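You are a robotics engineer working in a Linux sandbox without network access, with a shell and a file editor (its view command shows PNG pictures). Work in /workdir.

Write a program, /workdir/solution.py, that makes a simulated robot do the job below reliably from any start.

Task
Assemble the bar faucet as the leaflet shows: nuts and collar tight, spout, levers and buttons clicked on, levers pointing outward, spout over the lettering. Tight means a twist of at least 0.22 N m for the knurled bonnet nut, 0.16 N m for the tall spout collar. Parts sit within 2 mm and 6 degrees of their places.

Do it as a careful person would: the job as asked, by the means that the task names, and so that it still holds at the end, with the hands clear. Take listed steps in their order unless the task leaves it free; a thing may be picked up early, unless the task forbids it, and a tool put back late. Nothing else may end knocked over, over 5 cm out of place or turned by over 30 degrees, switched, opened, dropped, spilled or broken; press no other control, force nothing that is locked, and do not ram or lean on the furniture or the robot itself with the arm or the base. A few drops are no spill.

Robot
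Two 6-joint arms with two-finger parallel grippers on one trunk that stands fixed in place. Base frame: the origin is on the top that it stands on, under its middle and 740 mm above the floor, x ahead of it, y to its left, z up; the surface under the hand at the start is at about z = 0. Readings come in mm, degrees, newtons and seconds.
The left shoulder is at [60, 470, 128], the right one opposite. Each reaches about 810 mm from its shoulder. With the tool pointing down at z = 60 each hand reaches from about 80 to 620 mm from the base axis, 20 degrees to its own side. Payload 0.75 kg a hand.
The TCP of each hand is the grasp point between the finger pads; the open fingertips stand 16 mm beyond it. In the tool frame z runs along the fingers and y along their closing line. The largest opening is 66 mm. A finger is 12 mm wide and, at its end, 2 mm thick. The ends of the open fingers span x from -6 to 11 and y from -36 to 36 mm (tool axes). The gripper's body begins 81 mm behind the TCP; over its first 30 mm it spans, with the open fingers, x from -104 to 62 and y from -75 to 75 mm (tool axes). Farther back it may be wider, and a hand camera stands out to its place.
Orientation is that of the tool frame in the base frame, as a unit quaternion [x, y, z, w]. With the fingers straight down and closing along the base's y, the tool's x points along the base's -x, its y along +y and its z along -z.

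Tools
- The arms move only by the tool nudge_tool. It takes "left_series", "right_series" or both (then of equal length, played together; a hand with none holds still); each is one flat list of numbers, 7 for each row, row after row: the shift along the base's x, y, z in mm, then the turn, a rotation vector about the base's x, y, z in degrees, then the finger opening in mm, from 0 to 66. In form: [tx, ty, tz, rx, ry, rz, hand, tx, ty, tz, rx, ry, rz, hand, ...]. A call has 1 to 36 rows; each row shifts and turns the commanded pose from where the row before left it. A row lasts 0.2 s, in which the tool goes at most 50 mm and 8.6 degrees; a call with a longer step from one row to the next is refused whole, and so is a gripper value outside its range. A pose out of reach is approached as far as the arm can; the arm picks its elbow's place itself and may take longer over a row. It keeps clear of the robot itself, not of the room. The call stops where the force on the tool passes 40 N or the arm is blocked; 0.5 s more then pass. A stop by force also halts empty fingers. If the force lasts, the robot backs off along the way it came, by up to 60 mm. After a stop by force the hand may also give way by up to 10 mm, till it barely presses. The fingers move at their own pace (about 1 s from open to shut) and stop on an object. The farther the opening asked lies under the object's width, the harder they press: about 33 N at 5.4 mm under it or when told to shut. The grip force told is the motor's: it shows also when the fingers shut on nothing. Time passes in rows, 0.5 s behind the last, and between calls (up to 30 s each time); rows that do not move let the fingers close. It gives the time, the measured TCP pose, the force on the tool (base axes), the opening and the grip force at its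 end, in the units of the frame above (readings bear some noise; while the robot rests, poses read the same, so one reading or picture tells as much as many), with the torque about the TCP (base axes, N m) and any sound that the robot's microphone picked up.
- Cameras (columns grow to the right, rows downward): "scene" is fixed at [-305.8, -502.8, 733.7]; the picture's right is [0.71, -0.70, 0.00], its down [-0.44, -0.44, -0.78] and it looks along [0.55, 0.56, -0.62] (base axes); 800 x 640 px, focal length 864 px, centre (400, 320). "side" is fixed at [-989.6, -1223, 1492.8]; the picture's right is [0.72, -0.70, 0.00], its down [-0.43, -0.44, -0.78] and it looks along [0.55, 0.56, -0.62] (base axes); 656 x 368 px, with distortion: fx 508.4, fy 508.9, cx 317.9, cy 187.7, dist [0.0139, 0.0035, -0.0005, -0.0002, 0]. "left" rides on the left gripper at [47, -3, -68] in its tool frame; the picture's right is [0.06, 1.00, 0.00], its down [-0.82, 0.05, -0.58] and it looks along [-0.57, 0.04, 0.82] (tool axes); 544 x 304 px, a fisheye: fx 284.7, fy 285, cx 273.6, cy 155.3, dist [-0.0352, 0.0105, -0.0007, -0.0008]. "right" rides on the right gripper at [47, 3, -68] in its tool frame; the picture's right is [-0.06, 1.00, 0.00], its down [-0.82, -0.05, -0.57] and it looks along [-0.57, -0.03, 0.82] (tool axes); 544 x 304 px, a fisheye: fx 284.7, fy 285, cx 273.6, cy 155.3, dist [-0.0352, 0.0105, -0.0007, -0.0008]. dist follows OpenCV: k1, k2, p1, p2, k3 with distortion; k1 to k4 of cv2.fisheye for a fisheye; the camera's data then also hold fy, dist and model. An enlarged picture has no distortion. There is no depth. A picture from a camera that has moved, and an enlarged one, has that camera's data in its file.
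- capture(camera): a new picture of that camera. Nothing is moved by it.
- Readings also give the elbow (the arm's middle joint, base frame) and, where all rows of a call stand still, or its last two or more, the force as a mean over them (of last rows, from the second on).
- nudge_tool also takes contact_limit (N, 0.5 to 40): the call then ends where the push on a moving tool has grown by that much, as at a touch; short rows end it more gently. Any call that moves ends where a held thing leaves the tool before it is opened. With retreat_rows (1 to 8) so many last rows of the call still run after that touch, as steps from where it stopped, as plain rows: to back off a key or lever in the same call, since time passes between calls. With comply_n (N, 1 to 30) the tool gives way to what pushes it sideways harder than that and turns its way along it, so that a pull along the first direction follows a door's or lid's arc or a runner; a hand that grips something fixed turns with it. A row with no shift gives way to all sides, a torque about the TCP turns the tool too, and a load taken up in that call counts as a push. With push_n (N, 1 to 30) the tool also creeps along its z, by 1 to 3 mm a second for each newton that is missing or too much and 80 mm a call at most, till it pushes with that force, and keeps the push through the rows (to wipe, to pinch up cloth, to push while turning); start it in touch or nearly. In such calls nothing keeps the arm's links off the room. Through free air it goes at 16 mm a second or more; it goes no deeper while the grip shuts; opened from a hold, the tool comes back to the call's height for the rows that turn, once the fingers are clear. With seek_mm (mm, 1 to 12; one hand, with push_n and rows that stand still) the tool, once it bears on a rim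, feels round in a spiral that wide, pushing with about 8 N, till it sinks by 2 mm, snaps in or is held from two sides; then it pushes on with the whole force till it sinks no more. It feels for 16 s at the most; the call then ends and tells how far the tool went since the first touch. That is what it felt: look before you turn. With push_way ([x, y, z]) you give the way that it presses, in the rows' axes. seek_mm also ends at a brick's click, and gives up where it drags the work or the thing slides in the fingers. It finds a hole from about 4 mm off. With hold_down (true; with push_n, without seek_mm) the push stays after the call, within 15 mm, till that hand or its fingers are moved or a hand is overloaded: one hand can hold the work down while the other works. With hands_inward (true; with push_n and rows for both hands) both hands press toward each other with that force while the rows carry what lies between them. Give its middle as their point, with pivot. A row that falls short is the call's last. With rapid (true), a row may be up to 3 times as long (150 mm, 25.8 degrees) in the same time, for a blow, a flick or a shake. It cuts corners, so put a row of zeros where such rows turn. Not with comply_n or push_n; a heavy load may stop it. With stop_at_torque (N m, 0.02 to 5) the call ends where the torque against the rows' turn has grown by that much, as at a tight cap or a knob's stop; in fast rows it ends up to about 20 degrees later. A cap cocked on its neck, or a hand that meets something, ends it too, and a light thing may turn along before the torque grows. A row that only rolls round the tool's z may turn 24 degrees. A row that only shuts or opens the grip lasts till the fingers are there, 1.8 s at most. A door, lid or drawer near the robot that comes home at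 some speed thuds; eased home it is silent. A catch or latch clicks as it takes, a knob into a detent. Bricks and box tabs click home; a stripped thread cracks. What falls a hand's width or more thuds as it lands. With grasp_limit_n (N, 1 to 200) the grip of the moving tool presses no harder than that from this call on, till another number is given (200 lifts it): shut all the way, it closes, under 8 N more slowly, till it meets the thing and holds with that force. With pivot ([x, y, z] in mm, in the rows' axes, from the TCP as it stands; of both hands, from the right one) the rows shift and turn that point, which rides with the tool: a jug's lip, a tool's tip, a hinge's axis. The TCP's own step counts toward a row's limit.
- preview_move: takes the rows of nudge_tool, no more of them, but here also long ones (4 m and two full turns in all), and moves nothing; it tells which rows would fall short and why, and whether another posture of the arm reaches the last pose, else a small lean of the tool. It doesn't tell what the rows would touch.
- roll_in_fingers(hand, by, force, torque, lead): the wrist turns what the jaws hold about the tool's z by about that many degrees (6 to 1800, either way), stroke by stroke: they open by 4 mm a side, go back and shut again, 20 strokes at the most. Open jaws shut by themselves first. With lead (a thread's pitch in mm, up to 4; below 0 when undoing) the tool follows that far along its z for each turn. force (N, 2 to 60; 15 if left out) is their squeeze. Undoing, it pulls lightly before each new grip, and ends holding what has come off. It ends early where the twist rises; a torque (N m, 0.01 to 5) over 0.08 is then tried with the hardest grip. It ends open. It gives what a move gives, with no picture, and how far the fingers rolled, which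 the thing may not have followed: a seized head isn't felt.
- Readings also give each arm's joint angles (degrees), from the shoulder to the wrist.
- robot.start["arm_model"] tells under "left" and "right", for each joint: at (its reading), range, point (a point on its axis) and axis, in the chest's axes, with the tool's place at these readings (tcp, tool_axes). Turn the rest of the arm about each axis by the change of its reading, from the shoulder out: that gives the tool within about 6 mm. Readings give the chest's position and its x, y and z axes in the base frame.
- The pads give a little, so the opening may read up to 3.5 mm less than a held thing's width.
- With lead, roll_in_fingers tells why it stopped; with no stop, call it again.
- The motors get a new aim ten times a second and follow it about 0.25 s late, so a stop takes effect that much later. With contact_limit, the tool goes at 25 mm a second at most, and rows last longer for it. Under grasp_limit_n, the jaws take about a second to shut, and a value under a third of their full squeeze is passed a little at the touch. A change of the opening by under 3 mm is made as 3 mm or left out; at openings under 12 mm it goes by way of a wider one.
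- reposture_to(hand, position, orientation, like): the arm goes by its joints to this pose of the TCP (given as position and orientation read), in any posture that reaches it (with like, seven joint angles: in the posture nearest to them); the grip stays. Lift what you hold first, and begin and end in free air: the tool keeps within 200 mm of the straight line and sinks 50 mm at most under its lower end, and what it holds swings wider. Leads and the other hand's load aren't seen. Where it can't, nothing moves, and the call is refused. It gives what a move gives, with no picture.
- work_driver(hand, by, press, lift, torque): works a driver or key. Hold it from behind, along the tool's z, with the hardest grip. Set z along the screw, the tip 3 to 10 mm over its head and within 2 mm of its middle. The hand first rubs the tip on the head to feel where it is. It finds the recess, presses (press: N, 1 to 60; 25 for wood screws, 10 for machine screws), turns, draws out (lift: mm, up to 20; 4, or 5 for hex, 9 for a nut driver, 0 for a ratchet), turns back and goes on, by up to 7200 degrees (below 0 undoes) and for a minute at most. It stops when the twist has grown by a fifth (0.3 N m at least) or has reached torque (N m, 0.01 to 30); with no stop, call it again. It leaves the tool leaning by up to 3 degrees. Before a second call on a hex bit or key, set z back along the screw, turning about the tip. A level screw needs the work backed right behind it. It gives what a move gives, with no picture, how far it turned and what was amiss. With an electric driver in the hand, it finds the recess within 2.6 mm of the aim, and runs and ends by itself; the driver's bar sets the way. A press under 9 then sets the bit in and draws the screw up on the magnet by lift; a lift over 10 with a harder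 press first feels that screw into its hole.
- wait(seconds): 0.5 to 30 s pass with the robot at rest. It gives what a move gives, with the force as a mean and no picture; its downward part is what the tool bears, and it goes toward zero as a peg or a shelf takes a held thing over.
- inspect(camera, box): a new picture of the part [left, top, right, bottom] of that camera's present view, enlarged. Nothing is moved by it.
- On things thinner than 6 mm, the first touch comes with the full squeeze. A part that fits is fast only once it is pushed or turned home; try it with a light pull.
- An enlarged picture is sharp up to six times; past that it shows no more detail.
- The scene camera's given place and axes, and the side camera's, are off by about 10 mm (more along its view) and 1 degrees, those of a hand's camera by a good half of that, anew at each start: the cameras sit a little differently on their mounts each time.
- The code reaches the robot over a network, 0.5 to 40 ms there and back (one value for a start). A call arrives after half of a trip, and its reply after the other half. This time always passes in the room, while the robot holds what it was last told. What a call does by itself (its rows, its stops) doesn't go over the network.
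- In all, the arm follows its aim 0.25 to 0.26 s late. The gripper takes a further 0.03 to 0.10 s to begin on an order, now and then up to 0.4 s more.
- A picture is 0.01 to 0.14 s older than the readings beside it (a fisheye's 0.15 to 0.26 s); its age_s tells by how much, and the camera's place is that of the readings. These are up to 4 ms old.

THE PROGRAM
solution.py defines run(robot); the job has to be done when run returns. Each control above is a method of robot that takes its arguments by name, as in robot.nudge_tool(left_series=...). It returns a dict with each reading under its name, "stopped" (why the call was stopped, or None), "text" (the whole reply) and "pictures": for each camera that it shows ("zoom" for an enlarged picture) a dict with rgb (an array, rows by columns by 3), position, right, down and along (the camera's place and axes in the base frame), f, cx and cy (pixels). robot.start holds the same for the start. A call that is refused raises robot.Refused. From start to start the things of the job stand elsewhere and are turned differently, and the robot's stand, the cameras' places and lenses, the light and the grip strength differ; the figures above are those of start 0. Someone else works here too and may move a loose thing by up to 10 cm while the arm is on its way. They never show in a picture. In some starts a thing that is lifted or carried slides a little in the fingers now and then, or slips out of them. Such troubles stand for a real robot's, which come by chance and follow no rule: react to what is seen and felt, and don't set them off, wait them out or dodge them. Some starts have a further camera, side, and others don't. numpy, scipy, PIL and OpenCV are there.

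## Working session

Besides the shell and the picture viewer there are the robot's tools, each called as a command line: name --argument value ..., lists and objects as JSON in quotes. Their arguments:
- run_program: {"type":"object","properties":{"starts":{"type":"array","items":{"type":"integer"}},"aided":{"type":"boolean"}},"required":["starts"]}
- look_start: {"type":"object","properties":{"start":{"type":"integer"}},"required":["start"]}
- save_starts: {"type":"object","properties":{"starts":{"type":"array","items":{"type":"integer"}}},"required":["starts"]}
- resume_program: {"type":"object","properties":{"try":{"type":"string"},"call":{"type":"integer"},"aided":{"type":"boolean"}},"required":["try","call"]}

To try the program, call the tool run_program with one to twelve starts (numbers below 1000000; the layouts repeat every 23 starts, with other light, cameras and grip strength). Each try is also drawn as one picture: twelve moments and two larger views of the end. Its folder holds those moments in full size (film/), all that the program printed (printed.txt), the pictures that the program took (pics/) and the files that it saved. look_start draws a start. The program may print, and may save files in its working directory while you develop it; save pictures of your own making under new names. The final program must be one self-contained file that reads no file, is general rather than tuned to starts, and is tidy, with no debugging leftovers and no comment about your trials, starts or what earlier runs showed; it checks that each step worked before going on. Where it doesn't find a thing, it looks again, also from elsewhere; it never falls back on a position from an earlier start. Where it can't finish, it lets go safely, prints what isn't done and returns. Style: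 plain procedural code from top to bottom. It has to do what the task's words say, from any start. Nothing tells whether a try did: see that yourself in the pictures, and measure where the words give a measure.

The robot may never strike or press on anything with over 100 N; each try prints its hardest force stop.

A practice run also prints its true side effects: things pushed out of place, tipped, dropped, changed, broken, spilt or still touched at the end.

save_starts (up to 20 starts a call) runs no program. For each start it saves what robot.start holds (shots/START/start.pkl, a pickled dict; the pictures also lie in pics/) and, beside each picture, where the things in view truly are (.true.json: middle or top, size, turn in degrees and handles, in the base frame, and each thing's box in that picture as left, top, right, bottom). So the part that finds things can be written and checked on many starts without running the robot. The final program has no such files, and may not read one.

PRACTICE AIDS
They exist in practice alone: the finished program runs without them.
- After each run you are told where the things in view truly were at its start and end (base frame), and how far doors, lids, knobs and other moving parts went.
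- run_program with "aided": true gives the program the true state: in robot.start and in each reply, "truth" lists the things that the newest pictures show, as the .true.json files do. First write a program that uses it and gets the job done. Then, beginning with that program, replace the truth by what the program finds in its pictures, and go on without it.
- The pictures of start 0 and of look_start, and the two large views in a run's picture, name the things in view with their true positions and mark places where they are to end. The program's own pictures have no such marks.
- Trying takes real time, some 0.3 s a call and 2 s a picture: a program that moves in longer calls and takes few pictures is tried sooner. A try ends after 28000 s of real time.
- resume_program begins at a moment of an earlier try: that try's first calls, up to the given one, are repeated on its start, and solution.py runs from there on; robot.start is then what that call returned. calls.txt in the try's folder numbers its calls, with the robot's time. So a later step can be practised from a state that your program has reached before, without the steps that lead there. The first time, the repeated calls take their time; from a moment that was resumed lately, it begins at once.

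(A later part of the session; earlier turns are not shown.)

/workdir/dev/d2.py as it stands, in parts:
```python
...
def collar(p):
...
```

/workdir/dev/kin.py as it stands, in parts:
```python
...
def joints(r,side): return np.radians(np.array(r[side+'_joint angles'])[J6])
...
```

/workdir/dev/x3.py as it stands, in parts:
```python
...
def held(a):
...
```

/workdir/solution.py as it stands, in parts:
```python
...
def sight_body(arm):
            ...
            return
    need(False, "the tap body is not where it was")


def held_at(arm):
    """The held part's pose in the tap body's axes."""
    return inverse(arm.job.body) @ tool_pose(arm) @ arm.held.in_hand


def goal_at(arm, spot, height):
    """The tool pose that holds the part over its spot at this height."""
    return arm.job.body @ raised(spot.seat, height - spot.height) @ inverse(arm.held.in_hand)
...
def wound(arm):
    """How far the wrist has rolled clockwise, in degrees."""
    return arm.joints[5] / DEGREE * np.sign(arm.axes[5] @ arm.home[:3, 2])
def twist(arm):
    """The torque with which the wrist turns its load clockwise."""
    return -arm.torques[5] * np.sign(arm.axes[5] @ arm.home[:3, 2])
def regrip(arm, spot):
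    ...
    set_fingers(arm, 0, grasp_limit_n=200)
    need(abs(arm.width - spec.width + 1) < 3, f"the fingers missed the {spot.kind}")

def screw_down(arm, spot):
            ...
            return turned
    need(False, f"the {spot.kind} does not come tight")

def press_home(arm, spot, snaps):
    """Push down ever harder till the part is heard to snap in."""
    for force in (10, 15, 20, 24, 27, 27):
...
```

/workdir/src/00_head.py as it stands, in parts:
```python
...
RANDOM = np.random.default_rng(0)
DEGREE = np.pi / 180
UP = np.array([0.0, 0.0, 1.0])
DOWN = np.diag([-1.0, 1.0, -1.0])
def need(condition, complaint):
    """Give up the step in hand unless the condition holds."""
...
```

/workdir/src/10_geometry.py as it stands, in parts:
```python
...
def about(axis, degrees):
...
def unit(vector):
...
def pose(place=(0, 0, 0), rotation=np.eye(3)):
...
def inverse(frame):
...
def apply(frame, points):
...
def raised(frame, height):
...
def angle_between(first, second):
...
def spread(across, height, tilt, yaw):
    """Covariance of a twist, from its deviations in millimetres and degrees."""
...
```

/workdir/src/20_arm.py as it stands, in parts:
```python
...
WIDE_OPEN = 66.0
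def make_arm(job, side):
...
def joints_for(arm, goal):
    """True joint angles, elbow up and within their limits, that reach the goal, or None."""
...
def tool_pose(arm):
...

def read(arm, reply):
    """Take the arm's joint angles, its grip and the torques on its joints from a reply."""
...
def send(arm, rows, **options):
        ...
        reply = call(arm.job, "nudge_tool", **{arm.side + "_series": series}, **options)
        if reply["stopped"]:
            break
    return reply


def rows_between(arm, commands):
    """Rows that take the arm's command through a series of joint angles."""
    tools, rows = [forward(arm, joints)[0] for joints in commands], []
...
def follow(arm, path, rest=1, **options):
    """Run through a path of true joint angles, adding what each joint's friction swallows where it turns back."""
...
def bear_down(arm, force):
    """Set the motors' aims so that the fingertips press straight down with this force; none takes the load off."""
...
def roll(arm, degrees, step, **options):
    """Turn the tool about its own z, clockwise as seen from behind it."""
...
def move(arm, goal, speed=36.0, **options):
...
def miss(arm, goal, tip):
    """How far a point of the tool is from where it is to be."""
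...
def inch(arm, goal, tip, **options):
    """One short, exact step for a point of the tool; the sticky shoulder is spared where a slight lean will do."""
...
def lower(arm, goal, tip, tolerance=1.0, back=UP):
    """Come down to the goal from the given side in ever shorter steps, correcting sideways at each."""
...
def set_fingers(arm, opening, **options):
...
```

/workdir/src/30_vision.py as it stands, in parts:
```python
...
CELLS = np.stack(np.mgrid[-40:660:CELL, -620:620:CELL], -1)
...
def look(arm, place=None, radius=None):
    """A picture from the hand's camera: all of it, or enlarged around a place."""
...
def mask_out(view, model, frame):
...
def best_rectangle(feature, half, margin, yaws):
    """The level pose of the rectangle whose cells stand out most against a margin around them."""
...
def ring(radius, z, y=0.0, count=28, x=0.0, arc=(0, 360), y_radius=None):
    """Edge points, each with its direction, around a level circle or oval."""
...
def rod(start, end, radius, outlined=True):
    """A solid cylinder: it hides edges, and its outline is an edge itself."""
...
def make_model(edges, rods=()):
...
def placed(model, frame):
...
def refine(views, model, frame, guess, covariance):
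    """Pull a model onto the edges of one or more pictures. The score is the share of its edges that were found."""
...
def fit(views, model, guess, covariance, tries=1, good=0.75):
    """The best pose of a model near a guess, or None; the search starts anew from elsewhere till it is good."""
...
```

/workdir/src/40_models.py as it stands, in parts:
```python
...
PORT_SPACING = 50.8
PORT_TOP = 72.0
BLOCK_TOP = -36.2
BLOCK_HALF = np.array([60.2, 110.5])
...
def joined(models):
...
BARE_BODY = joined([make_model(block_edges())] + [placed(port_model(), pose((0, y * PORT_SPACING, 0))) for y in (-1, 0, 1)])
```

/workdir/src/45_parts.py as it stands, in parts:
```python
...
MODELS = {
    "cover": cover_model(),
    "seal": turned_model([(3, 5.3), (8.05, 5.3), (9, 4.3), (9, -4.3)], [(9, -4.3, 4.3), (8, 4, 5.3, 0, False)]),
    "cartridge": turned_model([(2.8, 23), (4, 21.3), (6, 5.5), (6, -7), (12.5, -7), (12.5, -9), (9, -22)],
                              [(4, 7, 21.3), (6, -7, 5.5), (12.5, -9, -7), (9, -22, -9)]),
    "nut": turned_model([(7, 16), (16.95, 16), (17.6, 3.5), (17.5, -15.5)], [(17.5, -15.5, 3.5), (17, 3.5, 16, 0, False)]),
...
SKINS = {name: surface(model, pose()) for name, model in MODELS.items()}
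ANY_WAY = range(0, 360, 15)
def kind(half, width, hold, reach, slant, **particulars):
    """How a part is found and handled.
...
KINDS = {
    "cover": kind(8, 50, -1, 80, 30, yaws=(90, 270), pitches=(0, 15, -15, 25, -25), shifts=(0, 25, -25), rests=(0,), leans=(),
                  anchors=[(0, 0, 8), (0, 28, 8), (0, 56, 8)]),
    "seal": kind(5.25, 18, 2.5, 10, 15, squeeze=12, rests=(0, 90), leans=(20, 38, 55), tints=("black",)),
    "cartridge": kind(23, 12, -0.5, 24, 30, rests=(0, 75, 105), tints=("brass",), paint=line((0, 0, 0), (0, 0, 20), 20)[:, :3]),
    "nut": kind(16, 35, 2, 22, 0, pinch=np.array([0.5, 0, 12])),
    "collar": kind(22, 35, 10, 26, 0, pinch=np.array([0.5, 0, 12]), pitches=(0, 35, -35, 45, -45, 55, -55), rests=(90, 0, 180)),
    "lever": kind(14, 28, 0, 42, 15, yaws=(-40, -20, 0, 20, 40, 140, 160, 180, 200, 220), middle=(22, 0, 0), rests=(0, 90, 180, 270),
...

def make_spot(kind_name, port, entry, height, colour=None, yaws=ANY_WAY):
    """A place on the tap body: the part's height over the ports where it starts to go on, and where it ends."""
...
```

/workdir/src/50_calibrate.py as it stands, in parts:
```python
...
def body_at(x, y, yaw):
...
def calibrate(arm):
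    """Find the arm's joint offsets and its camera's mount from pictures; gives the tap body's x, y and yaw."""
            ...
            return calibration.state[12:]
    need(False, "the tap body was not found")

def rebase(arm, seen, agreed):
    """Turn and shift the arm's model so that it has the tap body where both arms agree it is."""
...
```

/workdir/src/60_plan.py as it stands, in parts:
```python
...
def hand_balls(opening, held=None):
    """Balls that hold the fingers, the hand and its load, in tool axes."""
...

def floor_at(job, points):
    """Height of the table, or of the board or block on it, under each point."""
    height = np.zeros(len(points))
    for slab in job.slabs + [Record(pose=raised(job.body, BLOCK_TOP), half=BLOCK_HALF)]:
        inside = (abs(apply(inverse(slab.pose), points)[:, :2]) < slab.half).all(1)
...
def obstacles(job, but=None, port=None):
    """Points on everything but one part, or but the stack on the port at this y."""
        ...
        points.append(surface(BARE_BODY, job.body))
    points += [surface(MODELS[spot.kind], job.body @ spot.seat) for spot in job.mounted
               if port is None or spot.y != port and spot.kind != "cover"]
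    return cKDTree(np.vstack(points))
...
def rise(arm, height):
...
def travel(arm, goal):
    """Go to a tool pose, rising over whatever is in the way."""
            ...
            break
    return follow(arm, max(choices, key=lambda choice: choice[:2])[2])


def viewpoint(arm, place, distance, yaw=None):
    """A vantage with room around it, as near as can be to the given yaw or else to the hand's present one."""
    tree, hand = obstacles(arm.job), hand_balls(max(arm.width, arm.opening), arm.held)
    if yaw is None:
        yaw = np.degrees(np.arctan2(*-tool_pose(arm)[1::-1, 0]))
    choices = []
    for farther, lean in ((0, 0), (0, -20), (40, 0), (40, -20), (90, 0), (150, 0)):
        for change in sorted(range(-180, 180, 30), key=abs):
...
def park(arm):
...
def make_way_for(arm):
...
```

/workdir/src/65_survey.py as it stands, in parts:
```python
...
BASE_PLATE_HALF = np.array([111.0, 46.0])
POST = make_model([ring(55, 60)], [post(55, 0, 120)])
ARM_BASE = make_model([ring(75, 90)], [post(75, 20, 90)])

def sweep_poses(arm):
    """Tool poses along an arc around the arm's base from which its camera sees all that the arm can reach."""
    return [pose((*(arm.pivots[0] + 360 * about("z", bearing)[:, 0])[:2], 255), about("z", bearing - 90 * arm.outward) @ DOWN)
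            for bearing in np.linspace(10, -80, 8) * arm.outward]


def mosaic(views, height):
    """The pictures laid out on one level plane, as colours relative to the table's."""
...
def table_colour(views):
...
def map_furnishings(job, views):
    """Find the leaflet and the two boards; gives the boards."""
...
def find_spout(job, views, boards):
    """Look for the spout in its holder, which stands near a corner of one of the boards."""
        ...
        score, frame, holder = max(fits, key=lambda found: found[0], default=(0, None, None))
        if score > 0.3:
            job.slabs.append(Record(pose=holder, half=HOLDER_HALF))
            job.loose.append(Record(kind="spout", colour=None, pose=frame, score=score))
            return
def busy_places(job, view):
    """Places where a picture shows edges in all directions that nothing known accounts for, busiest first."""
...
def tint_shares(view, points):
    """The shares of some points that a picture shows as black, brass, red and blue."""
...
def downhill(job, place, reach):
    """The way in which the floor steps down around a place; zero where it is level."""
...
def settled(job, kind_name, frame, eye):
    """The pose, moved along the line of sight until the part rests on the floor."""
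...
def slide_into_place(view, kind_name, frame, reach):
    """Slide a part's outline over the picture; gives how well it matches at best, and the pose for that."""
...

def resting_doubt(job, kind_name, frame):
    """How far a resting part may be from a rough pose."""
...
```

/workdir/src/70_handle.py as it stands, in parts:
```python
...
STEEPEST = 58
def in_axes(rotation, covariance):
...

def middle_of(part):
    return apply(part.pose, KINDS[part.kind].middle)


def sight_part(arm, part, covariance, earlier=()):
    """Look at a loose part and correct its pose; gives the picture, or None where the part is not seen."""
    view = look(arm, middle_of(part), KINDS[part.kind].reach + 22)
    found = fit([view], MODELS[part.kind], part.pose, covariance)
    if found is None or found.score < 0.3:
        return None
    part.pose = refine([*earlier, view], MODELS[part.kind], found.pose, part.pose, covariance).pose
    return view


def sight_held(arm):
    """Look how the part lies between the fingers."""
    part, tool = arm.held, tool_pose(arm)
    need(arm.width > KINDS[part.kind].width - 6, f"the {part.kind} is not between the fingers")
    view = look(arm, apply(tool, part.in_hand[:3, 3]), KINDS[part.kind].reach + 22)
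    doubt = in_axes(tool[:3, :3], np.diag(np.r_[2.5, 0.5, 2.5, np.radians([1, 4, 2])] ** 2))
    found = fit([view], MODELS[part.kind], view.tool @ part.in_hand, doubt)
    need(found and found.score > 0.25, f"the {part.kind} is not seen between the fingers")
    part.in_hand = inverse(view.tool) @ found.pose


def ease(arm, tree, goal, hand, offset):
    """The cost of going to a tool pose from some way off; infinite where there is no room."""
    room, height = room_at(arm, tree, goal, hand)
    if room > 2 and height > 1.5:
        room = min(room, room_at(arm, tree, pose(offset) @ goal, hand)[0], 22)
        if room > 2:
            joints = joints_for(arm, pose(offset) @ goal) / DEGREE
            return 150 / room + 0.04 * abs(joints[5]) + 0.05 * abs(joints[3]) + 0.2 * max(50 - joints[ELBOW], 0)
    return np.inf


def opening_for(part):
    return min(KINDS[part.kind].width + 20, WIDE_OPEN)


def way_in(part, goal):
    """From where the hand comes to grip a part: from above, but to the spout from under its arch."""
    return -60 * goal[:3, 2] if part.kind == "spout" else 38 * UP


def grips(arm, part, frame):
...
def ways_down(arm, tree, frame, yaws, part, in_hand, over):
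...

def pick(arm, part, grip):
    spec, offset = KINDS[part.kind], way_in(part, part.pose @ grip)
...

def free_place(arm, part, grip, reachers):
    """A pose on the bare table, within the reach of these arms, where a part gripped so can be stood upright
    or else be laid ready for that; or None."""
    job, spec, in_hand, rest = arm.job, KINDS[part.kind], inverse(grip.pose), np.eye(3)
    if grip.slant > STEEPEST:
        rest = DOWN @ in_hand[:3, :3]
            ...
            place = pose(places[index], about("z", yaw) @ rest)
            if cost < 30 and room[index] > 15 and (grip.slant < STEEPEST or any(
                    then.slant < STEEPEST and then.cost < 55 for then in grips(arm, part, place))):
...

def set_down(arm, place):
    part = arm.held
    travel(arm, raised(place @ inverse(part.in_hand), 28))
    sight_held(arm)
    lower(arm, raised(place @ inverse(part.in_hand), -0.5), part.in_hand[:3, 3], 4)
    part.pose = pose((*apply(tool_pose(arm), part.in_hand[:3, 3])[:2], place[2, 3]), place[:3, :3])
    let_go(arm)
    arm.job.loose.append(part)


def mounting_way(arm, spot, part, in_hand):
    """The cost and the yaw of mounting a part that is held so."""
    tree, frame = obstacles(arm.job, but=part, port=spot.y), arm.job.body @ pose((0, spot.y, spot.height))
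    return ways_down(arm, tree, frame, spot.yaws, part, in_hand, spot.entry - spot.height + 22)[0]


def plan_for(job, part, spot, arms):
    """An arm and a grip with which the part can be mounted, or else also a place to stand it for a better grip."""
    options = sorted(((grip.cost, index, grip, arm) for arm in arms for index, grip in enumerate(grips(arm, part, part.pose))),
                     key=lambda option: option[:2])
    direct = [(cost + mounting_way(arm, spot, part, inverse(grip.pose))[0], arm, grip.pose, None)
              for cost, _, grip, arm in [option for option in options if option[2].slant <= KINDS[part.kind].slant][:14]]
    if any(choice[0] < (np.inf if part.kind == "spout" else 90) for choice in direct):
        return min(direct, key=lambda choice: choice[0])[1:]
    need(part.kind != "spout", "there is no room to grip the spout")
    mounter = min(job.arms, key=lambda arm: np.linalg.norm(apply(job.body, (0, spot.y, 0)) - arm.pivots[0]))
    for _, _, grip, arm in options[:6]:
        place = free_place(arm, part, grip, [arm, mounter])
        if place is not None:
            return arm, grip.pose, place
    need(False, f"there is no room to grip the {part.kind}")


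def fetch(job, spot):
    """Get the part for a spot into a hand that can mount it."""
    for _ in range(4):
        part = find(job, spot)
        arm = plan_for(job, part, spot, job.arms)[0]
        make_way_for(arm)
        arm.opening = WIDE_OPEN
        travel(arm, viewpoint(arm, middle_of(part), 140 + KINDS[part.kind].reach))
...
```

```bash
cd /workdir && cp -r src /tmp/src_before_ctx5 && python - <<'E'
def edit(path,*pairs):
    s=open(path).read()
    for a,b in pairs:
        assert a in s,(path,a); s=s.replace(a,b)
    open(path,'w').write(s)

edit('src/20_arm.py',
("""        if reply["stopped"]:
            break
    return reply
""","""        if reply["stopped"]:
            break
    if arm.held and arm.width < KINDS[arm.held.kind].width - 6:
        lost, arm.held = arm.held, None
        need(False, f"the {lost.kind} slipped out of the fingers")
    return reply
"""),
("""def read(arm, reply):""","""def heading(arm):
    \"\"\"The tool's yaw in degrees, as tool_rotation takes it.\"\"\"
    return np.degrees(np.arctan2(*-tool_pose(arm)[1::-1, 0]))


def nearest_arm(job, place):
    return min(job.arms, key=lambda arm: np.linalg.norm((place - arm.pivots[0])[:2]))


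def read(arm, reply):"""))

edit('src/45_parts.py',
('"nut": kind(16, 35, 2, 22, 0, pinch=np.array([0.5, 0, 12]))','"nut": kind(16, 35, 2, 22, 30, paint=ring(5, 16)[:, :3])'),
('"collar": kind(22, 35, 10, 26, 0, pinch=np.array([0.5, 0, 12]), pitches','"collar": kind(22, 35, 10, 26, 45, pitches'))
s=open('src/45_parts.py').read()
s=s[:s.index('def make_spot')]+'''def make_spot(kind_name, port, entry, release, height, colour=None, yaws=ANY_WAY):
    """A place on the tap body, with the part's height over the ports where it starts to go on, is let go, and ends."""
    return Record(kind=kind_name, y=port * PORT_SPACING, entry=entry, release=release, height=height, colour=colour, yaws=yaws,
                  name=f"the {colour + ' ' if colour else ''}{kind_name} at the {('middle', 'hot', 'cold')[port]} port",
                  seat=None, on=False, fast=kind_name in ("cover", "seal", "cartridge"), done=False, turned=0, snaps=0)


def leaflet_steps():
    sides = ((1, "red"), (-1, "blue"))
    return ([make_spot("cover", 0, 8, -28, -28, yaws=(0, 180))]
            + [make_spot("seal", port, 5.25, 1.5, -21) for port in (1, 0, -1)]
            + [make_spot("cartridge", port, 23, 8, 8) for port, _ in sides]
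            + [make_spot("nut", port, 47, 2.5, -2) for port, _ in sides]
            + [make_spot("collar", 0, 22, 8.9, 4.4)]
            + [make_spot("lever", port, 45, 30.5, 29, colour, (90 * port,)) for port, colour in sides]
            + [make_spot("button", port, 48.5, 45.5, 44, colour) for port, colour in sides]
            + [make_spot("spout", 0, 70.4, 28, 27.4, yaws=(0,))])
'''
open('src/45_parts.py','w').write(s)

edit('src/60_plan.py',
("""for spot in job.mounted
               if port is None or spot.y != port and spot.kind != "cover"]""","""for spot in job.steps
               if spot.on and (port is None or spot.y != port and spot.kind != "cover")]"""),
("""    return follow(arm, max(choices, key=lambda choice: choice[:2])[2])
""","""    follow(arm, max(choices, key=lambda choice: choice[:2])[2])
    need(np.linalg.norm(miss(arm, goal, np.zeros(3))) < 22, f"the {arm.side} arm was held up on its way")
"""),
("""    if yaw is None:
        yaw = np.degrees(np.arctan2(*-tool_pose(arm)[1::-1, 0]))
    choices = []
""","""    yaw, choices = heading(arm) if yaw is None else yaw, []
"""))

s=open('src/65_survey.py').read()
s=s[:s.index('def resting_doubt')]+'''def on_level_ground(job, part):
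    return not downhill(job, middle_of(part), KINDS[part.kind].reach + 4).any()


def reading(view, kind_name, guess, covariance):
    """The part of this kind that a picture shows near a guess, if its edges and its colour bear that out."""
    spec, found = KINDS[kind_name], fit([view], MODELS[kind_name], guess, covariance)
    if found is None:
        return None
    shares = tint_shares(view, apply(found.pose, spec.paint))
    tint = max(spec.tints or ("brass", "red", "blue"), key=shares.get)
    if (shares[tint] > 0.4) != bool(spec.tints):
        return None
    return Record(kind=kind_name, colour=tint if len(spec.tints) > 1 else None, pose=found.pose, score=found.score,
                  merit=(found.merit / 100 - 0.2) * found.count ** 0.5)


def readings_as(job, view, place, kind_name):
    """The likeliest ways in which a picture shows a part of one kind at a place."""
    spec, eye = KINDS[kind_name], view.pose[:3, 3]
    around = tint_shares(view, place + np.insert(np.mgrid[-24:25:2, -24:25:2].reshape(2, -1).T, 2, 0, 1))
    if spec.tints and max(around[tint] for tint in spec.tints) < 0.012:
        return []
    guesses = [slide_into_place(view, kind_name, settled(job, kind_name, pose(place, rotation) @ pose(-np.array(anchor)), eye), 17)
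               for rotation in resting_ways(job, kind_name, place) for anchor in spec.anchors]
    readings = []
    for merit, guess in sorted(guesses, key=lambda guess: -guess[0])[:3]:
        part = Record(kind=kind_name, pose=settled(job, kind_name, guess, eye))
        if merit > 0.5:
            doubt = spread(1.5, 1, 1 if abs(guess[2, 2]) > 0.99 else 3, 5) if on_level_ground(job, part) else spread(2, 4, 7, 5)
            readings.append(reading(view, kind_name, part.pose, doubt))
    return readings


def identify(job, view, place, readings=()):
    """The part that a picture shows at a place, or None."""
    readings = [*readings, *(found for name in KINDS if name != "spout" for found in readings_as(job, view, place, name))]
    best = max(filter(None, readings), key=lambda found: found.merit, default=None)
    return best if best and best.merit > 2.3 else None


def forget(job, part):
    job.loose = [other for other in job.loose if other is not part]


def note(job, part):
    """Add a part to the loose ones, unless a surer reading already fills its place."""
    skin = cKDTree(apply(part.pose, SKINS[part.kind]))
    rivals = [other for other in job.loose if np.percentile(skin.query(apply(other.pose, SKINS[other.kind]))[0], 25) < 4]
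    if all(other.merit < part.merit for other in rivals):
        for other in rivals:
            forget(job, other)
        job.loose.append(part)


def scan(arm):
    """Look more closely at whatever in the camera's view is not yet known, and note the parts among it."""
    job, view, tried = arm.job, look(arm), []
    for _ in range(12):
        places = [place for place in busy_places(job, view) if all(np.linalg.norm(place - other) > 16 for other in tried)]
        if not places:
            break
        tried.append(places[0])
        part = identify(job, look(arm, places[0], 60), places[0])
        if part:
            note(job, part)


def survey(job):
    """Go over the whole table twice: for the boards, the leaflet and the spout, and then for the other parts."""
    views = []
    for arm in job.arms:
        make_way_for(arm)
        arm.opening = WIDE_OPEN
        for goal in sweep_poses(arm, job.surveys):
            travel(arm, goal)
            views.append(look(arm))
        arm.table = table_colour([view for view in views if view.arm is arm])
    job.loose = []
    find_spout(job, views, map_furnishings(job, views))
    for arm in job.arms[::-1]:
        make_way_for(arm)
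        for goal in sweep_poses(arm, job.surveys)[::-1]:
            travel(arm, goal)
            scan(arm)
    job.surveys += 1


def candidates(job, spot):
    """The loose parts that would do for a spot, the surest and nearest first."""
    side = apply(job.body, (0, 4 * spot.y, 0))
    return sorted((part for part in job.loose if (part.kind, part.colour) == (spot.kind, spot.colour)),
                  key=lambda part: (part.merit < 3, np.linalg.norm(middle_of(part) - side)))


def all_found(job, spot):
    return len(candidates(job, spot)) >= sum((other.kind, other.colour) == (spot.kind, spot.colour) and not other.on for other in job.steps)


def find(job, spot):
    """The parts for a spot; a missing one is looked for around where it was last seen, then all over the table."""
    arm = nearest_arm(job, job.last_seen)
    for yaw in (0, 120, -120, 60, -60):
        if not all_found(job, spot):
            make_way_for(arm)
            arm.opening = WIDE_OPEN
            travel(arm, viewpoint(arm, job.last_seen * [1, 1, 0], 290, yaw))
            scan(arm)
    if not all_found(job, spot):
        survey(job)
    need(candidates(job, spot), f"no {spot.kind} is to be seen")
    return candidates(job, spot)
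'''
open('src/65_survey.py','w').write(s)
edit('src/65_survey.py',
('''def sweep_poses(arm):
    """Tool poses along an arc around the arm's base from which its camera sees all that the arm can reach."""
    return [pose((*(arm.pivots[0] + 360 * about("z", bearing)[:, 0])[:2], 255), about("z", bearing - 90 * arm.outward) @ DOWN)
            for bearing in np.linspace(10, -80, 8) * arm.outward]
''','''def sweep_poses(arm, variant):
    """Tool poses along an arc around the arm's base from which its camera sees all that the arm can reach."""
    radius, first, last, yaw = SWEEPS[variant % len(SWEEPS)]
    return [pose((*(arm.pivots[0] + radius * about("z", bearing)[:, 0])[:2], 255), about("z", bearing + yaw * arm.outward) @ DOWN)
            for bearing in np.linspace(first, last, 8) * arm.outward]
'''),
('''POST = make''','''# Radius, first and last bearing of a sweep, and the hand's yaw against the bearing.
SWEEPS = [(360, 10, -80, -90), (400, -2, -90, 90), (320, 4, -86, -60)]
POST = make'''),
('''job.loose.append(Record(kind="spout", colour=None, pose=frame, score=score))''','''job.loose.append(Record(kind="spout", colour=None, pose=frame, merit=np.inf, home=frame))'''),
("if score > 0.3:","if score > 0.25:"))

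s=open('src/70_handle.py').read()
a=s.index('def middle_of'); b=s.index('def ease')
s=s[:a]+'''def sight_part(arm, part, covariance, earlier=()):
    """Look at a loose part and correct its pose; gives the picture."""
    view = look(arm, middle_of(part), KINDS[part.kind].reach + 22)
    found = fit([view], MODELS[part.kind], part.pose, covariance, 5, 0.45)
    if found is None or found.score < 0.3:
        forget(arm.job, part)
        need(False, f"the {part.kind} is no longer there")
    part.pose = refine([*earlier, view], MODELS[part.kind], found.pose, part.pose, covariance).pose
    return view


def examine(arm, part):
    """Look at a loose part from close by, from two sides where it may be leaning, and at what lies around it."""
    job, reach = arm.job, KINDS[part.kind].reach
    make_way_for(arm)
    arm.opening, job.last_seen = WIDE_OPEN, middle_of(part)
    travel(arm, viewpoint(arm, middle_of(part), 145 + reach))
    if part.kind == "spout":
        view = sight_part(arm, part, spread(5, 2, 3, 5))
    else:
        view = look(arm, middle_of(part), reach + 32)
        found = identify(job, view, part.pose[:3, 3], [reading(view, part.kind, part.pose, spread(3, 1.5, 2, 4))])
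        forget(job, part)
        if found:
            note(job, found)
        need(found and (found.kind, found.colour) == (part.kind, part.colour), f"the {part.kind} is no longer there")
        part = found
    scan(arm)
    if not on_level_ground(job, part):
        travel(arm, viewpoint(arm, middle_of(part), 145 + reach, heading(arm) + 120))
        sight, doubt = unit(part.pose[:3, 3] - view.pose[:3, 3]), spread(0.7, 0.7, 6, 5)
        doubt[:3, :3] += 7 ** 2 * np.outer(sight, sight)
        sight_part(arm, part, doubt, [view])
    return part


def sight_held(arm):
    """Look how the part lies between the fingers."""
    part, tool = arm.held, tool_pose(arm)
    view = look(arm, apply(tool, part.in_hand[:3, 3]), KINDS[part.kind].reach + 22)
    doubt = in_axes(tool[:3, :3], np.diag(np.r_[2.5, 0.5, 2.5, np.radians([1, 6, 2])] ** 2))
    found = fit([view], MODELS[part.kind], view.tool @ part.in_hand, doubt, 6)
    need(found and found.score > 0.25, f"the {part.kind} is not seen between the fingers")
    part.in_hand = inverse(view.tool) @ found.pose


'''+s[b:]
a=s.index('def pick'); b=s.index('def free_place')
s=s[:a]+'''def take_hold(arm, part, grip):
    spec, offset = KINDS[part.kind], way_in(part, part.pose @ grip)
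    arm.opening = opening_for(part)
    travel(arm, pose(offset) @ part.pose @ grip)
    first = sight_part(arm, part, spread(3, 1.5, 1.5, 3))
    lower(arm, pose(unit(offset) * (min(spec.half - spec.hold, 8) + 8)) @ part.pose @ grip, spec.pinch, 2.5, unit(offset))
    sight_part(arm, part, spread(1.5, 1.2, 1.5, 2), [first])
    lower(arm, part.pose @ grip, spec.pinch, 1.3, unit(offset))
    need(np.linalg.norm(miss(arm, part.pose @ grip, spec.pinch)) < 5, f"the fingers cannot get at the {part.kind}")
    set_fingers(arm, 0, grasp_limit_n=spec.squeeze)
    part.in_hand = inverse(tool_pose(arm)) @ part.pose
    part.in_hand[1, 3] -= apply(part.in_hand, apply(grip, spec.pinch))[1]
    need(abs(arm.width - spec.width + 1) < 4, f"the fingers missed the {part.kind}")
    forget(arm.job, part)
    arm.held = part


def pick(arm, part, grip):
    take_hold(arm, part, grip)
    if part.kind == "spout":
        move(arm, pose(part.pose[:3, 2] * 60) @ tool_pose(arm), 8)
    else:
        rise(arm, 35)
    sight_held(arm)


def draw_back(arm, distance):
    """Draw the empty hand back along its fingers."""
    goal = tool_pose(arm) @ pose((0, 0, -distance))
    if joints_for(arm, goal) is None:
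        rise(arm, distance)
    else:
        move(arm, goal, 15)


def let_go(arm):
    part, arm.held = arm.held, None
    set_fingers(arm, arm.width + 13)
    if part.kind == "spout":
        draw_back(arm, 60)
    else:
        rise(arm, 60)


'''+s[b:]
s=s.replace('''def free_place(arm, part, grip, reachers):
    """A pose on the bare table, within the reach of these arms, where a part gripped so can be stood upright
    or else be laid ready for that; or None."""
    job, spec, in_hand, rest = arm.job, KINDS[part.kind], inverse(grip.pose), np.eye(3)
    if grip.slant > STEEPEST:''','''def free_place(arm, part, in_hand, reachers):
    """A pose on the bare table, within the reach of these arms, where a part held so can be stood upright
    or else be laid ready for that; or None."""
    job, spec, rest = arm.job, KINDS[part.kind], np.eye(3)
    stands = angle_between(in_hand[:3, 2], -UP) < STEEPEST
    if not stands:''')
s=s.replace("(grip.slant < STEEPEST or any(","(stands or any(")
a=s.index('def set_down')
s=s[:a]+'''def set_down(arm, place):
    part, over = arm.held, 65 if arm.held.kind == "spout" else 28
    travel(arm, raised(place @ inverse(part.in_hand), over))
    sight_held(arm)
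    lower(arm, raised(place @ inverse(part.in_hand), over - 18), part.in_hand[:3, 3], 1.5)
    lower(arm, raised(place @ inverse(part.in_hand), -0.5), part.in_hand[:3, 3], 4)
    part.pose = pose((*apply(tool_pose(arm), part.in_hand[:3, 3])[:2], place[2, 3]), place[:3, :3])
    let_go(arm)
    arm.job.loose.append(part)


def mounting_way(arm, spot, part, in_hand):
    """The cost and the yaw of mounting a part that is held so."""
    tree, frame = obstacles(arm.job, but=part, port=spot.y), arm.job.body @ pose((0, spot.y, spot.release))
    return ways_down(arm, tree, frame, spot.yaws, part, in_hand, spot.entry - spot.release + 22)[0]


def plan_for(job, part, spot, arms):
    """An arm and a grip with which the part can be mounted, or else also a place to stand it for a better grip; or None."""
    options = sorted(((grip, arm) for arm in arms for grip in grips(arm, part, part.pose)), key=lambda option: option[0].cost)
    direct = [Record(cost=grip.cost + mounting_way(arm, spot, part, inverse(grip.pose))[0], arm=arm, grip=grip.pose, place=None)
              for grip, arm in [option for option in options if option[0].slant <= KINDS[part.kind].slant][:14]]
    direct = min((plan for plan in direct if plan.cost < np.inf), key=lambda plan: plan.cost, default=None)
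    if part.kind == "spout" or direct and direct.cost < 90:
        return direct
    for grip, arm in options[:6]:
        place = free_place(arm, part, inverse(grip.pose), [arm, nearest_arm(job, apply(job.body, (0, spot.y, 0)))])
        if place is not None:
            return Record(arm=arm, grip=grip.pose, place=place)
    return direct


def fetch(job, spot):
    """Get the part for a spot into a hand that can mount it."""
    for _ in range(4):
        parts = find(job, spot)
        for part in parts:
            plan = plan_for(job, part, spot, job.arms)
            if plan:
                break
        arm = plan.arm if plan else nearest_arm(job, middle_of(part))
        part = examine(arm, part)
        plan = plan_for(job, part, spot, [arm])
        need(plan, f"there is no room to grip the {part.kind}")
        pick(arm, part, plan.grip)
        if plan.place is None:
            return arm
        set_down(arm, plan.place)
    need(False, f"the {spot.kind} could not be brought into reach")
'''
open('src/70_handle.py','w').write(s)
edit('src/45_parts.py',('def make_spot','''def middle_of(part):
    return apply(part.pose, KINDS[part.kind].middle)


def make_spot'''))
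E
cat > src/80_mount.py <<'E'

# ---------------------------------------------------------------- mounting

THREAD_PITCH = 1.5
THREAD_TURN = 1080
# The twist to be read at the wrist: what the task asks for, the wrist's own friction and a margin.
TIGHT = {"nut": 0.38, "collar": 0.32}
FINGERTIP = np.array([3.5, 0, 15])
NUT_PINCH = np.array([0.5, 0, 12])


def assembly(job, but=None):
    return joined([BARE_BODY] + [placed(MODELS[spot.kind], spot.seat) for spot in job.steps
                                 if spot.on and spot is not but and spot.kind != "seal"])


def fit_body(job, view, guess, doubts):
    for doubt in doubts:
        found = fit([view], assembly(job), guess, doubt, 3, 0.45)
        if found and found.score > 0.38 and found.count > 90:
            job.body = found.pose
            return True
    return False


def sight_body(arm):
    job = arm.job
    view = look(arm, apply(job.body, (0, 0, -10)), 120)
    if arm.held:
        mask_out(view, MODELS[arm.held.kind], view.tool @ arm.held.in_hand)
    need(fit_body(job, view, job.body, [spread(2, 1, 0.2, 1), spread(8, 1, 0.2, 3)]), "the tap body is not where it was")


def regain_body(arm):
    """Look for the tap body from above: where it was, or else wherever its light block shows."""
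    job, views = arm.job, []
    make_way_for(arm)
    arm.opening = WIDE_OPEN
    for yaw in (0, 90, -90, 150):
        travel(arm, viewpoint(arm, apply(job.body, (0, 0, -20)), 280, yaw))
        views.append(look(arm))
        guess = job.body
        if len(views) > 2:
            free = floor_at(job, np.insert(CELLS, 2, 0, 2).reshape(-1, 3), body=False).reshape(CELLS.shape[:2]) == 0
            lightness = np.clip(mosaic(views, PORT_TOP + BLOCK_TOP)[..., 1], 0, 0.35) * free
            lightness *= np.linalg.norm(CELLS - job.body[:2, 3], axis=2) < 240
            guess = raised(best_rectangle(lightness, BLOCK_HALF, 12, range(-60, 61, 2)), PORT_TOP)
        if fit_body(job, look(arm, apply(guess, (0, 0, -10)), 140), guess, [spread(7, 1, 0.2, 3)]):
            return
    need(False, "the tap body was not found")


def held_at(arm):
    """The held part's pose in the tap body's axes."""
    return inverse(arm.job.body) @ tool_pose(arm) @ arm.held.in_hand


def goal_at(arm, spot, height):
    """The tool pose that holds the part over its spot at this height."""
    return arm.job.body @ pose((0, spot.y, height), spot.seat[:3, :3]) @ inverse(arm.held.in_hand)


def foot(part):
    return apply(part.in_hand, (0, 0, -KINDS[part.kind].half))


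def aim_at(arm, spot):
    """Choose how the held part is to be turned on its spot."""
    cost, yaw = mounting_way(arm, spot, arm.held, arm.held.in_hand)
    need(cost < np.inf, f"there is no room to mount the {spot.kind} as it is held")
    spot.seat = pose((0, spot.y, spot.release if spot.kind in TIGHT else spot.height), about("z", yaw))


def bring_over(arm, spot):
    """Carry the held part to just over its spot. The cover would hide the body there, so that is sighted from beside."""
    job = arm.job
    aim_at(arm, spot)
    if spot.kind == "cover":
        aside = job.body[:3, 0] * -65
        travel(arm, pose(aside) @ goal_at(arm, spot, spot.entry + 45))
        sight_body(arm)
    travel(arm, goal_at(arm, spot, spot.entry + 22))
    sight_held(arm)
    if spot.kind != "cover":
        sight_body(arm)
    lower(arm, goal_at(arm, spot, spot.entry + 9), foot(arm.held), 2.5)
    sight_held(arm)
    lower(arm, goal_at(arm, spot, spot.entry + 3), foot(arm.held), 0.8)


def sink(arm, spot, step=7):
    """Go down in short steps till the part is where it is let go or is held up; gives the height it got to."""
    now, stalls = held_at(arm)[2, 3], 0
    while now > spot.release + 1 and stalls < 2:
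        aim = max(spot.release, now - step)
        inch(arm, goal_at(arm, spot, aim), foot(arm.held))
        before, now = now, held_at(arm)[2, 3]
        stalls = stalls + 1 if before - now < 0.25 * (before - aim) else 0
    return now


def put_on(arm, spot):
    job = arm.job
    job.last_seen, spot.snaps, spot.turned = apply(job.body, (0, spot.y, 0)), job.snaps, 0
    bring_over(arm, spot)
    need(sink(arm, spot) < min(spot.release + 4, spot.entry - 1), f"the {spot.kind} does not go on")
    leave_on(arm, spot)


def leave_on(arm, spot):
    """Let go of a part on its spot; the spout is pushed home first."""
    if spot.kind == "spout":
        press_home(arm, spot)
    spot.on = True
    let_go(arm)


def take_again(job, spot, seen):
    """Grip a lever or the spout on its spot and turn it the right way."""
    part, spot.on = Record(kind=spot.kind, colour=spot.colour, pose=job.body @ seen), False
    options = [(grip, arm) for arm in job.arms for grip in grips(arm, part, part.pose) if grip.slant <= KINDS[spot.kind].slant]
    spot.on = True
    need(options, f"there is no room to grip the {spot.kind}")
    grip, arm = min(options, key=lambda option: option[0].cost)
    make_way_for(arm)
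    take_hold(arm, part, grip.pose)
    part.fitted = True
    move(arm, goal_at(arm, spot, held_at(arm)[2, 3]), 5)
    inch(arm, goal_at(arm, spot, held_at(arm)[2, 3]), foot(part))
    leave_on(arm, spot)
    return arm


def stand_over(job, spot, tip, height, opening):
    """Bring a point of the nearer hand, fingers down, to this height on a spot's axis; gives the arm."""
    arm = nearest_arm(job, apply(job.body, (0, spot.y, 0)))
    make_way_for(arm)
    tree, hand = obstacles(job, port=spot.y), hand_balls(opening)

    def goal(yaw, over):
        return pose(apply(job.body, (0, spot.y, height + over)), about("z", yaw) @ DOWN) @ pose(-tip)

    yaw = min(range(-180, 180, 15), key=lambda yaw: ease(arm, tree, goal(yaw, 0), hand, UP * 45) + 0.02 * abs(yaw - heading(arm)))
    arm.opening = opening
    travel(arm, goal(yaw, 45))
    sight_body(arm)
    lower(arm, goal(yaw, 0), tip, 1.5)
    return arm


def wound(arm):
    """How far the wrist has rolled clockwise, in degrees."""
    return arm.joints[5] / DEGREE * np.sign(arm.axes[5] @ arm.home[:3, 2])


def twist(arm):
    """The torque with which the wrist turns its load clockwise."""
    return -arm.torques[5] * np.sign(arm.axes[5] @ arm.home[:3, 2])


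def regrip(arm, spot):
    """Wind the wrist back with the fingers open and take hold of the nut or the collar."""
    spec = KINDS[spot.kind]
    roll(arm, -160 - wound(arm), 22)
    sight_body(arm)
    for _ in range(4):
        goal = pose(apply(arm.job.body @ spot.seat, (0, 0, spec.hold)), about("z", heading(arm)) @ DOWN) @ pose(-NUT_PINCH)
        error = miss(arm, goal, NUT_PINCH)
        if np.hypot(*error[:2]) < 1 and abs(error[2]) < 3 and angle_between(tool_pose(arm)[:3, 2], -UP) < 1.2:
            break
        inch(arm, goal, NUT_PINCH)
    set_fingers(arm, 0, grasp_limit_n=200)
    need(abs(arm.width - spec.width + 1) < 3, f"the fingers missed the {spot.kind}")


def stroke(arm, spot):
    """Turn the nut or the collar as far as the wrist goes, slowly near its seat; tells whether it came tight."""
    start, stopped, target, tight = wound(arm), False, TIGHT[spot.kind], False
    if spot.turned < THREAD_TURN - 70:
        stopped = roll(arm, min(165 - start, THREAD_TURN - 60 - spot.turned), 12, stop_at_torque=0.2)["stopped"]
    if not stopped and wound(arm) < 130:
        stopped = roll(arm, 135 - wound(arm), 3, stop_at_torque=0.1)["stopped"]
    if stopped:
        bear_down(arm, 10)
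        count = 0
        while count < 2 and wound(arm) < 166 and twist(arm) < target + 0.2:
            roll(arm, 1.2, 8)
            count = count + 1 if twist(arm) > target else 0
        tight = twist(arm) > target
        roll(arm, -1, 8)
    spot.turned += wound(arm) - start
    spot.seat[2, 3] = spot.height + THREAD_PITCH * max(THREAD_TURN - spot.turned, 0) / 360
    return tight


def screw_down(job, spot):
    """Turn a nut or the collar down its thread, stroke by stroke, and then tight; the hand leans on it to keep the body still."""
    spec = KINDS[spot.kind]
    arm = stand_over(job, spot, NUT_PINCH, spot.seat[2, 3] + spec.hold, spec.width + 13)
    for _ in range(7):
        regrip(arm, spot)
        bear_down(arm, 10)
        tight = stroke(arm, spot)
        bear_down(arm, 0)
        set_fingers(arm, spec.width + 13)
        if tight:
            break
    rise(arm, 60)
    need(tight, f"the {spot.kind} does not come tight")
    spot.fast, spot.seat[2, 3] = True, spot.height
    return arm


def press_home(arm, spot):
    """Push down ever harder till the part is heard to snap in."""
    for force in (10, 15, 20, 24, 27, 27):
        if arm.job.snaps == spot.snaps:
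            bear_down(arm, force)
    bear_down(arm, 0)
    spot.fast = arm.job.snaps > spot.snaps


def click_on(job, spot):
    """Press a lever or a button home with the shut fingertips; on a lever they bear in its hollow."""
    arm = stand_over(job, spot, FINGERTIP, spot.height + (10 if spot.kind == "lever" else 7), 0)
    press_home(arm, spot)
    rise(arm, 60)
    set_fingers(arm, WIDE_OPEN)
    return arm


def check_seal(arm, spot):
    """A seal that is home shows black at the bottom of its bore, under a bare brass wall."""
    job = arm.job
    view = look(arm, apply(job.body, (0, spot.y, -8)), 25)
    eye = apply(inverse(job.body), view.pose[:3, 3]) - [0, spot.y, 0]
    away = np.degrees(np.arctan2(-eye[1], -eye[0]))
    bottom = ring(5, spot.height + 5, spot.y, arc=(away - 90, away + 90))
    wall = ring(9.45, -2.5, spot.y, arc=(away - 60, away + 60))
    if tint_shares(view, apply(job.body, bottom[:, :3]))["black"] < 0.5:
        spot.on = False
        need(False, "the seal is not in its port")
    if tint_shares(view, apply(job.body, wall[:, :3]))["black"] > 0.5:
        rise(stand_over(job, spot, FINGERTIP, -6, 0), 60)
        need(False, "the seal had to be pushed down")


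def check_part(arm, spot):
    """The pose of the part on a spot, in the body's axes. One that sits askew counts as loose again."""
    job, spec = arm.job, KINDS[spot.kind]
    seat = job.body @ spot.seat
    others = placed(assembly(job, but=spot), inverse(spot.seat)).rods
    model = make_model([MODELS[spot.kind].edges], MODELS[spot.kind].rods + [rod(r.start, r.end, r.radius, False) for r in others])
    view = look(arm, apply(seat, spec.middle), spec.reach + 25)
    found = fit([view], model, seat, spread(0.7, 2, 1, 4), 4, 0.5)
    if not found or found.score < 0.4:
        wider = fit([view], model, raised(seat, (spot.entry - spot.height) / 2), spread(4, 12, 8, 10), 16, 0.55)
        found = wider if wider and wider.score > (found.score + 0.08 if found else 0) else found
    if found and found.score > 0.28:
        seen = inverse(job.body) @ found.pose
        shift = seen[:3, 3] - spot.seat[:3, 3]
        if np.hypot(*shift[:2]) < 2.5 and abs(shift[2]) < 4 and angle_between(seen[:3, 2], UP) < 5:
            return seen
    need(not spot.fast or spot.kind in ("cover", "cartridge"), f"the {spot.kind} is not seen well on its spot")
    spot.on = False
    if found and found.score > 0.35:
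        note(job, Record(kind=spot.kind, colour=spot.colour, pose=found.pose, merit=4))
    need(False, f"the {spot.kind} does not sit right")


def check(job, spot, arm):
    """Look at the part on a spot, from where the given hand is or else from a new side; gives how far it is turned."""
    if arm is None or spot.kind in ("cover", "spout"):
        place = apply(job.body @ spot.seat, KINDS[spot.kind].middle)
        arm = arm or nearest_arm(job, place)
        make_way_for(arm)
        arm.opening = WIDE_OPEN
        travel(arm, viewpoint(arm, place, 140 + KINDS[spot.kind].reach, RANDOM.uniform(-90, 90)))
    sight_body(arm)
    return check_seal(arm, spot) if spot.kind == "seal" else check_part(arm, spot)
E
cat > src/90_run.py <<'E'

# ---------------------------------------------------------------- the job

ATTEMPTS = 8


def set_up(job):
    """Calibrate both arms on the tap body, and survey the table."""
    seen = []
    for arm in job.arms:
        make_way_for(arm)
        seen.append(calibrate(arm))
    agreed = np.mean(seen, 0)
    job.body = body_at(*agreed)
    for arm, body in zip(job.arms, seen):
        rebase(arm, body, agreed)
    survey(job)


def carry_out(job, spot):
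    """Put a part on its spot, set it straight and make it fast, looking at it after each of these."""
    arm = None
    if not spot.on:
        arm = fetch(job, spot)
        put_on(arm, spot)
    for _ in range(5):
        seen = check(job, spot, arm)
        askew = spot.kind in ("lever", "spout") and angle_between(seen[:3, 0], spot.seat[:3, 0]) > 3.5
        if askew or spot.kind == "spout" and not spot.fast:
            arm = take_again(job, spot, seen)
        elif spot.fast:
            return
        elif spot.kind in TIGHT:
            arm = screw_down(job, spot)
        else:
            arm = click_on(job, spot)
    need(False, f"the {spot.kind} does not come home")


def free_hand(arm):
    """Take a hand up and out of the work; only a loose part comes along."""
    if arm.held and getattr(arm.held, "fitted", False):
        arm.held = None
    if tool_pose(arm)[2, 3] > 200:
        return
    if arm.held:
        rise(arm, 60)
    else:
        if arm.opening < arm.width - 3:
            set_fingers(arm, arm.width + 13)
        draw_back(arm, 55)


def put_away(arm):
    """Set down what a hand holds: the spout in its holder, anything else on the bare table."""
    part = arm.held
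    make_way_for(arm)
    place = part.home if part.kind == "spout" else free_place(arm, part, part.in_hand, [arm])
    need(place is not None, f"there is no room to set the {part.kind} down")
    set_down(arm, place)


def recover(job):
    """After a mishap: free the hands, find the tap body again and set down what is held."""
    for arm in job.arms:
        free_hand(arm)
    regain_body(min(job.arms, key=lambda arm: (arm.held is not None, np.linalg.norm(tool_pose(arm)[:3, 3] - job.body[:3, 3]))))
    for arm in job.arms:
        if arm.held:
            put_away(arm)


def finish(job):
    """Leave both hands empty, open and clear of the work."""
    for arm in job.arms:
        free_hand(arm)
        if arm.held:
            put_away(arm)
        park(arm)
        set_fingers(arm, WIDE_OPEN)


def succeeds(action, *arguments):
    try:
        action(*arguments)
    except Exception as trouble:
        print(f"Trouble: {trouble}")
        return False
    return True


def run(robot):
    job = Record(robot=robot, steps=leaflet_steps(), body=body_at(290, 0, 0), loose=[], slabs=[], fixtures=[], snaps=0, surveys=0)
    job.arms, job.last_seen = [make_arm(job, side) for side in ("left", "right")], job.body[:3, 3]
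    if any(succeeds(set_up, job) for _ in range(2)):
        for spot in job.steps:
            for _ in range(ATTEMPTS):
                spot.done = succeeds(carry_out, job, spot)
                if spot.done:
                    break
                any(succeeds(recover, job) for _ in range(3))
            if not spot.done:
                break
    any(succeeds(finish, job) for _ in range(3))
    undone = [spot.name for spot in job.steps if not spot.done]
    print("Not done: " + ", ".join(undone) + "." if undone else "The faucet is assembled.")
E
python - <<'E'
def edit(path,*pairs):
    s=open(path).read()
    for a,b in pairs:
        assert a in s,(path,a); s=s.replace(a,b)
    open(path,'w').write(s)
edit('/workdir/src/60_plan.py',('def floor_at(job, points):','def floor_at(job, points, body=True):'),("half=BLOCK_HALF)]:","half=BLOCK_HALF)] * body:"))
E
grep -n "job.mounted" src/*.py; wc -l src/*.py | tail -1
```

```text
 1865 total
```

```bash
cd /workdir && wc -l src/*.py; df -h /workdir | tail -1; du -sh runs; du -sh runs/028_start0/*; ls runs/028_start0/pics | head -5; ls runs/028_start0/pics | wc -l; cat runs/028_start0/calls.txt | head -5; free -g | head -2
```

```text
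   24 src/00_head.py
   59 src/10_geometry.py
  220 src/20_arm.py
  297 src/30_vision.py
   35 src/40_models.py
   90 src/45_parts.py
  134 src/50_calibrate.py
  127 src/60_plan.py
  274 src/65_survey.py
  219 src/70_handle.py
  280 src/80_mount.py
  106 src/90_run.py
 1865 total
/dev/vda        252G  3.7G   78G   5% /
2.2G	runs
20K	runs/028_start0/calls.txt
3.1M	runs/028_start0/film
1.5M	runs/028_start0/film.png
67M	runs/028_start0/log.pkl
76M	runs/028_start0/pics
8.0K	runs/028_start0/printed.txt
660K	runs/028_start0/s_749_stem.png
720K	runs/028_start0/s_770_spout.png
72K	runs/028_start0/solution.py
7.3M	runs/028_start0/state_cal.pkl
000_left.json
000_left.png
000_right.json
000_right.png
000_scene.json
408
1 2.2 s nudge_tool
2 4.5 s nudge_tool
3 4.6 s inspect
4 4.8 s capture
5 4.9 s inspect
               total        used        free      shared  buff/cache   available
Mem:               3           0           3           0           0           3
```

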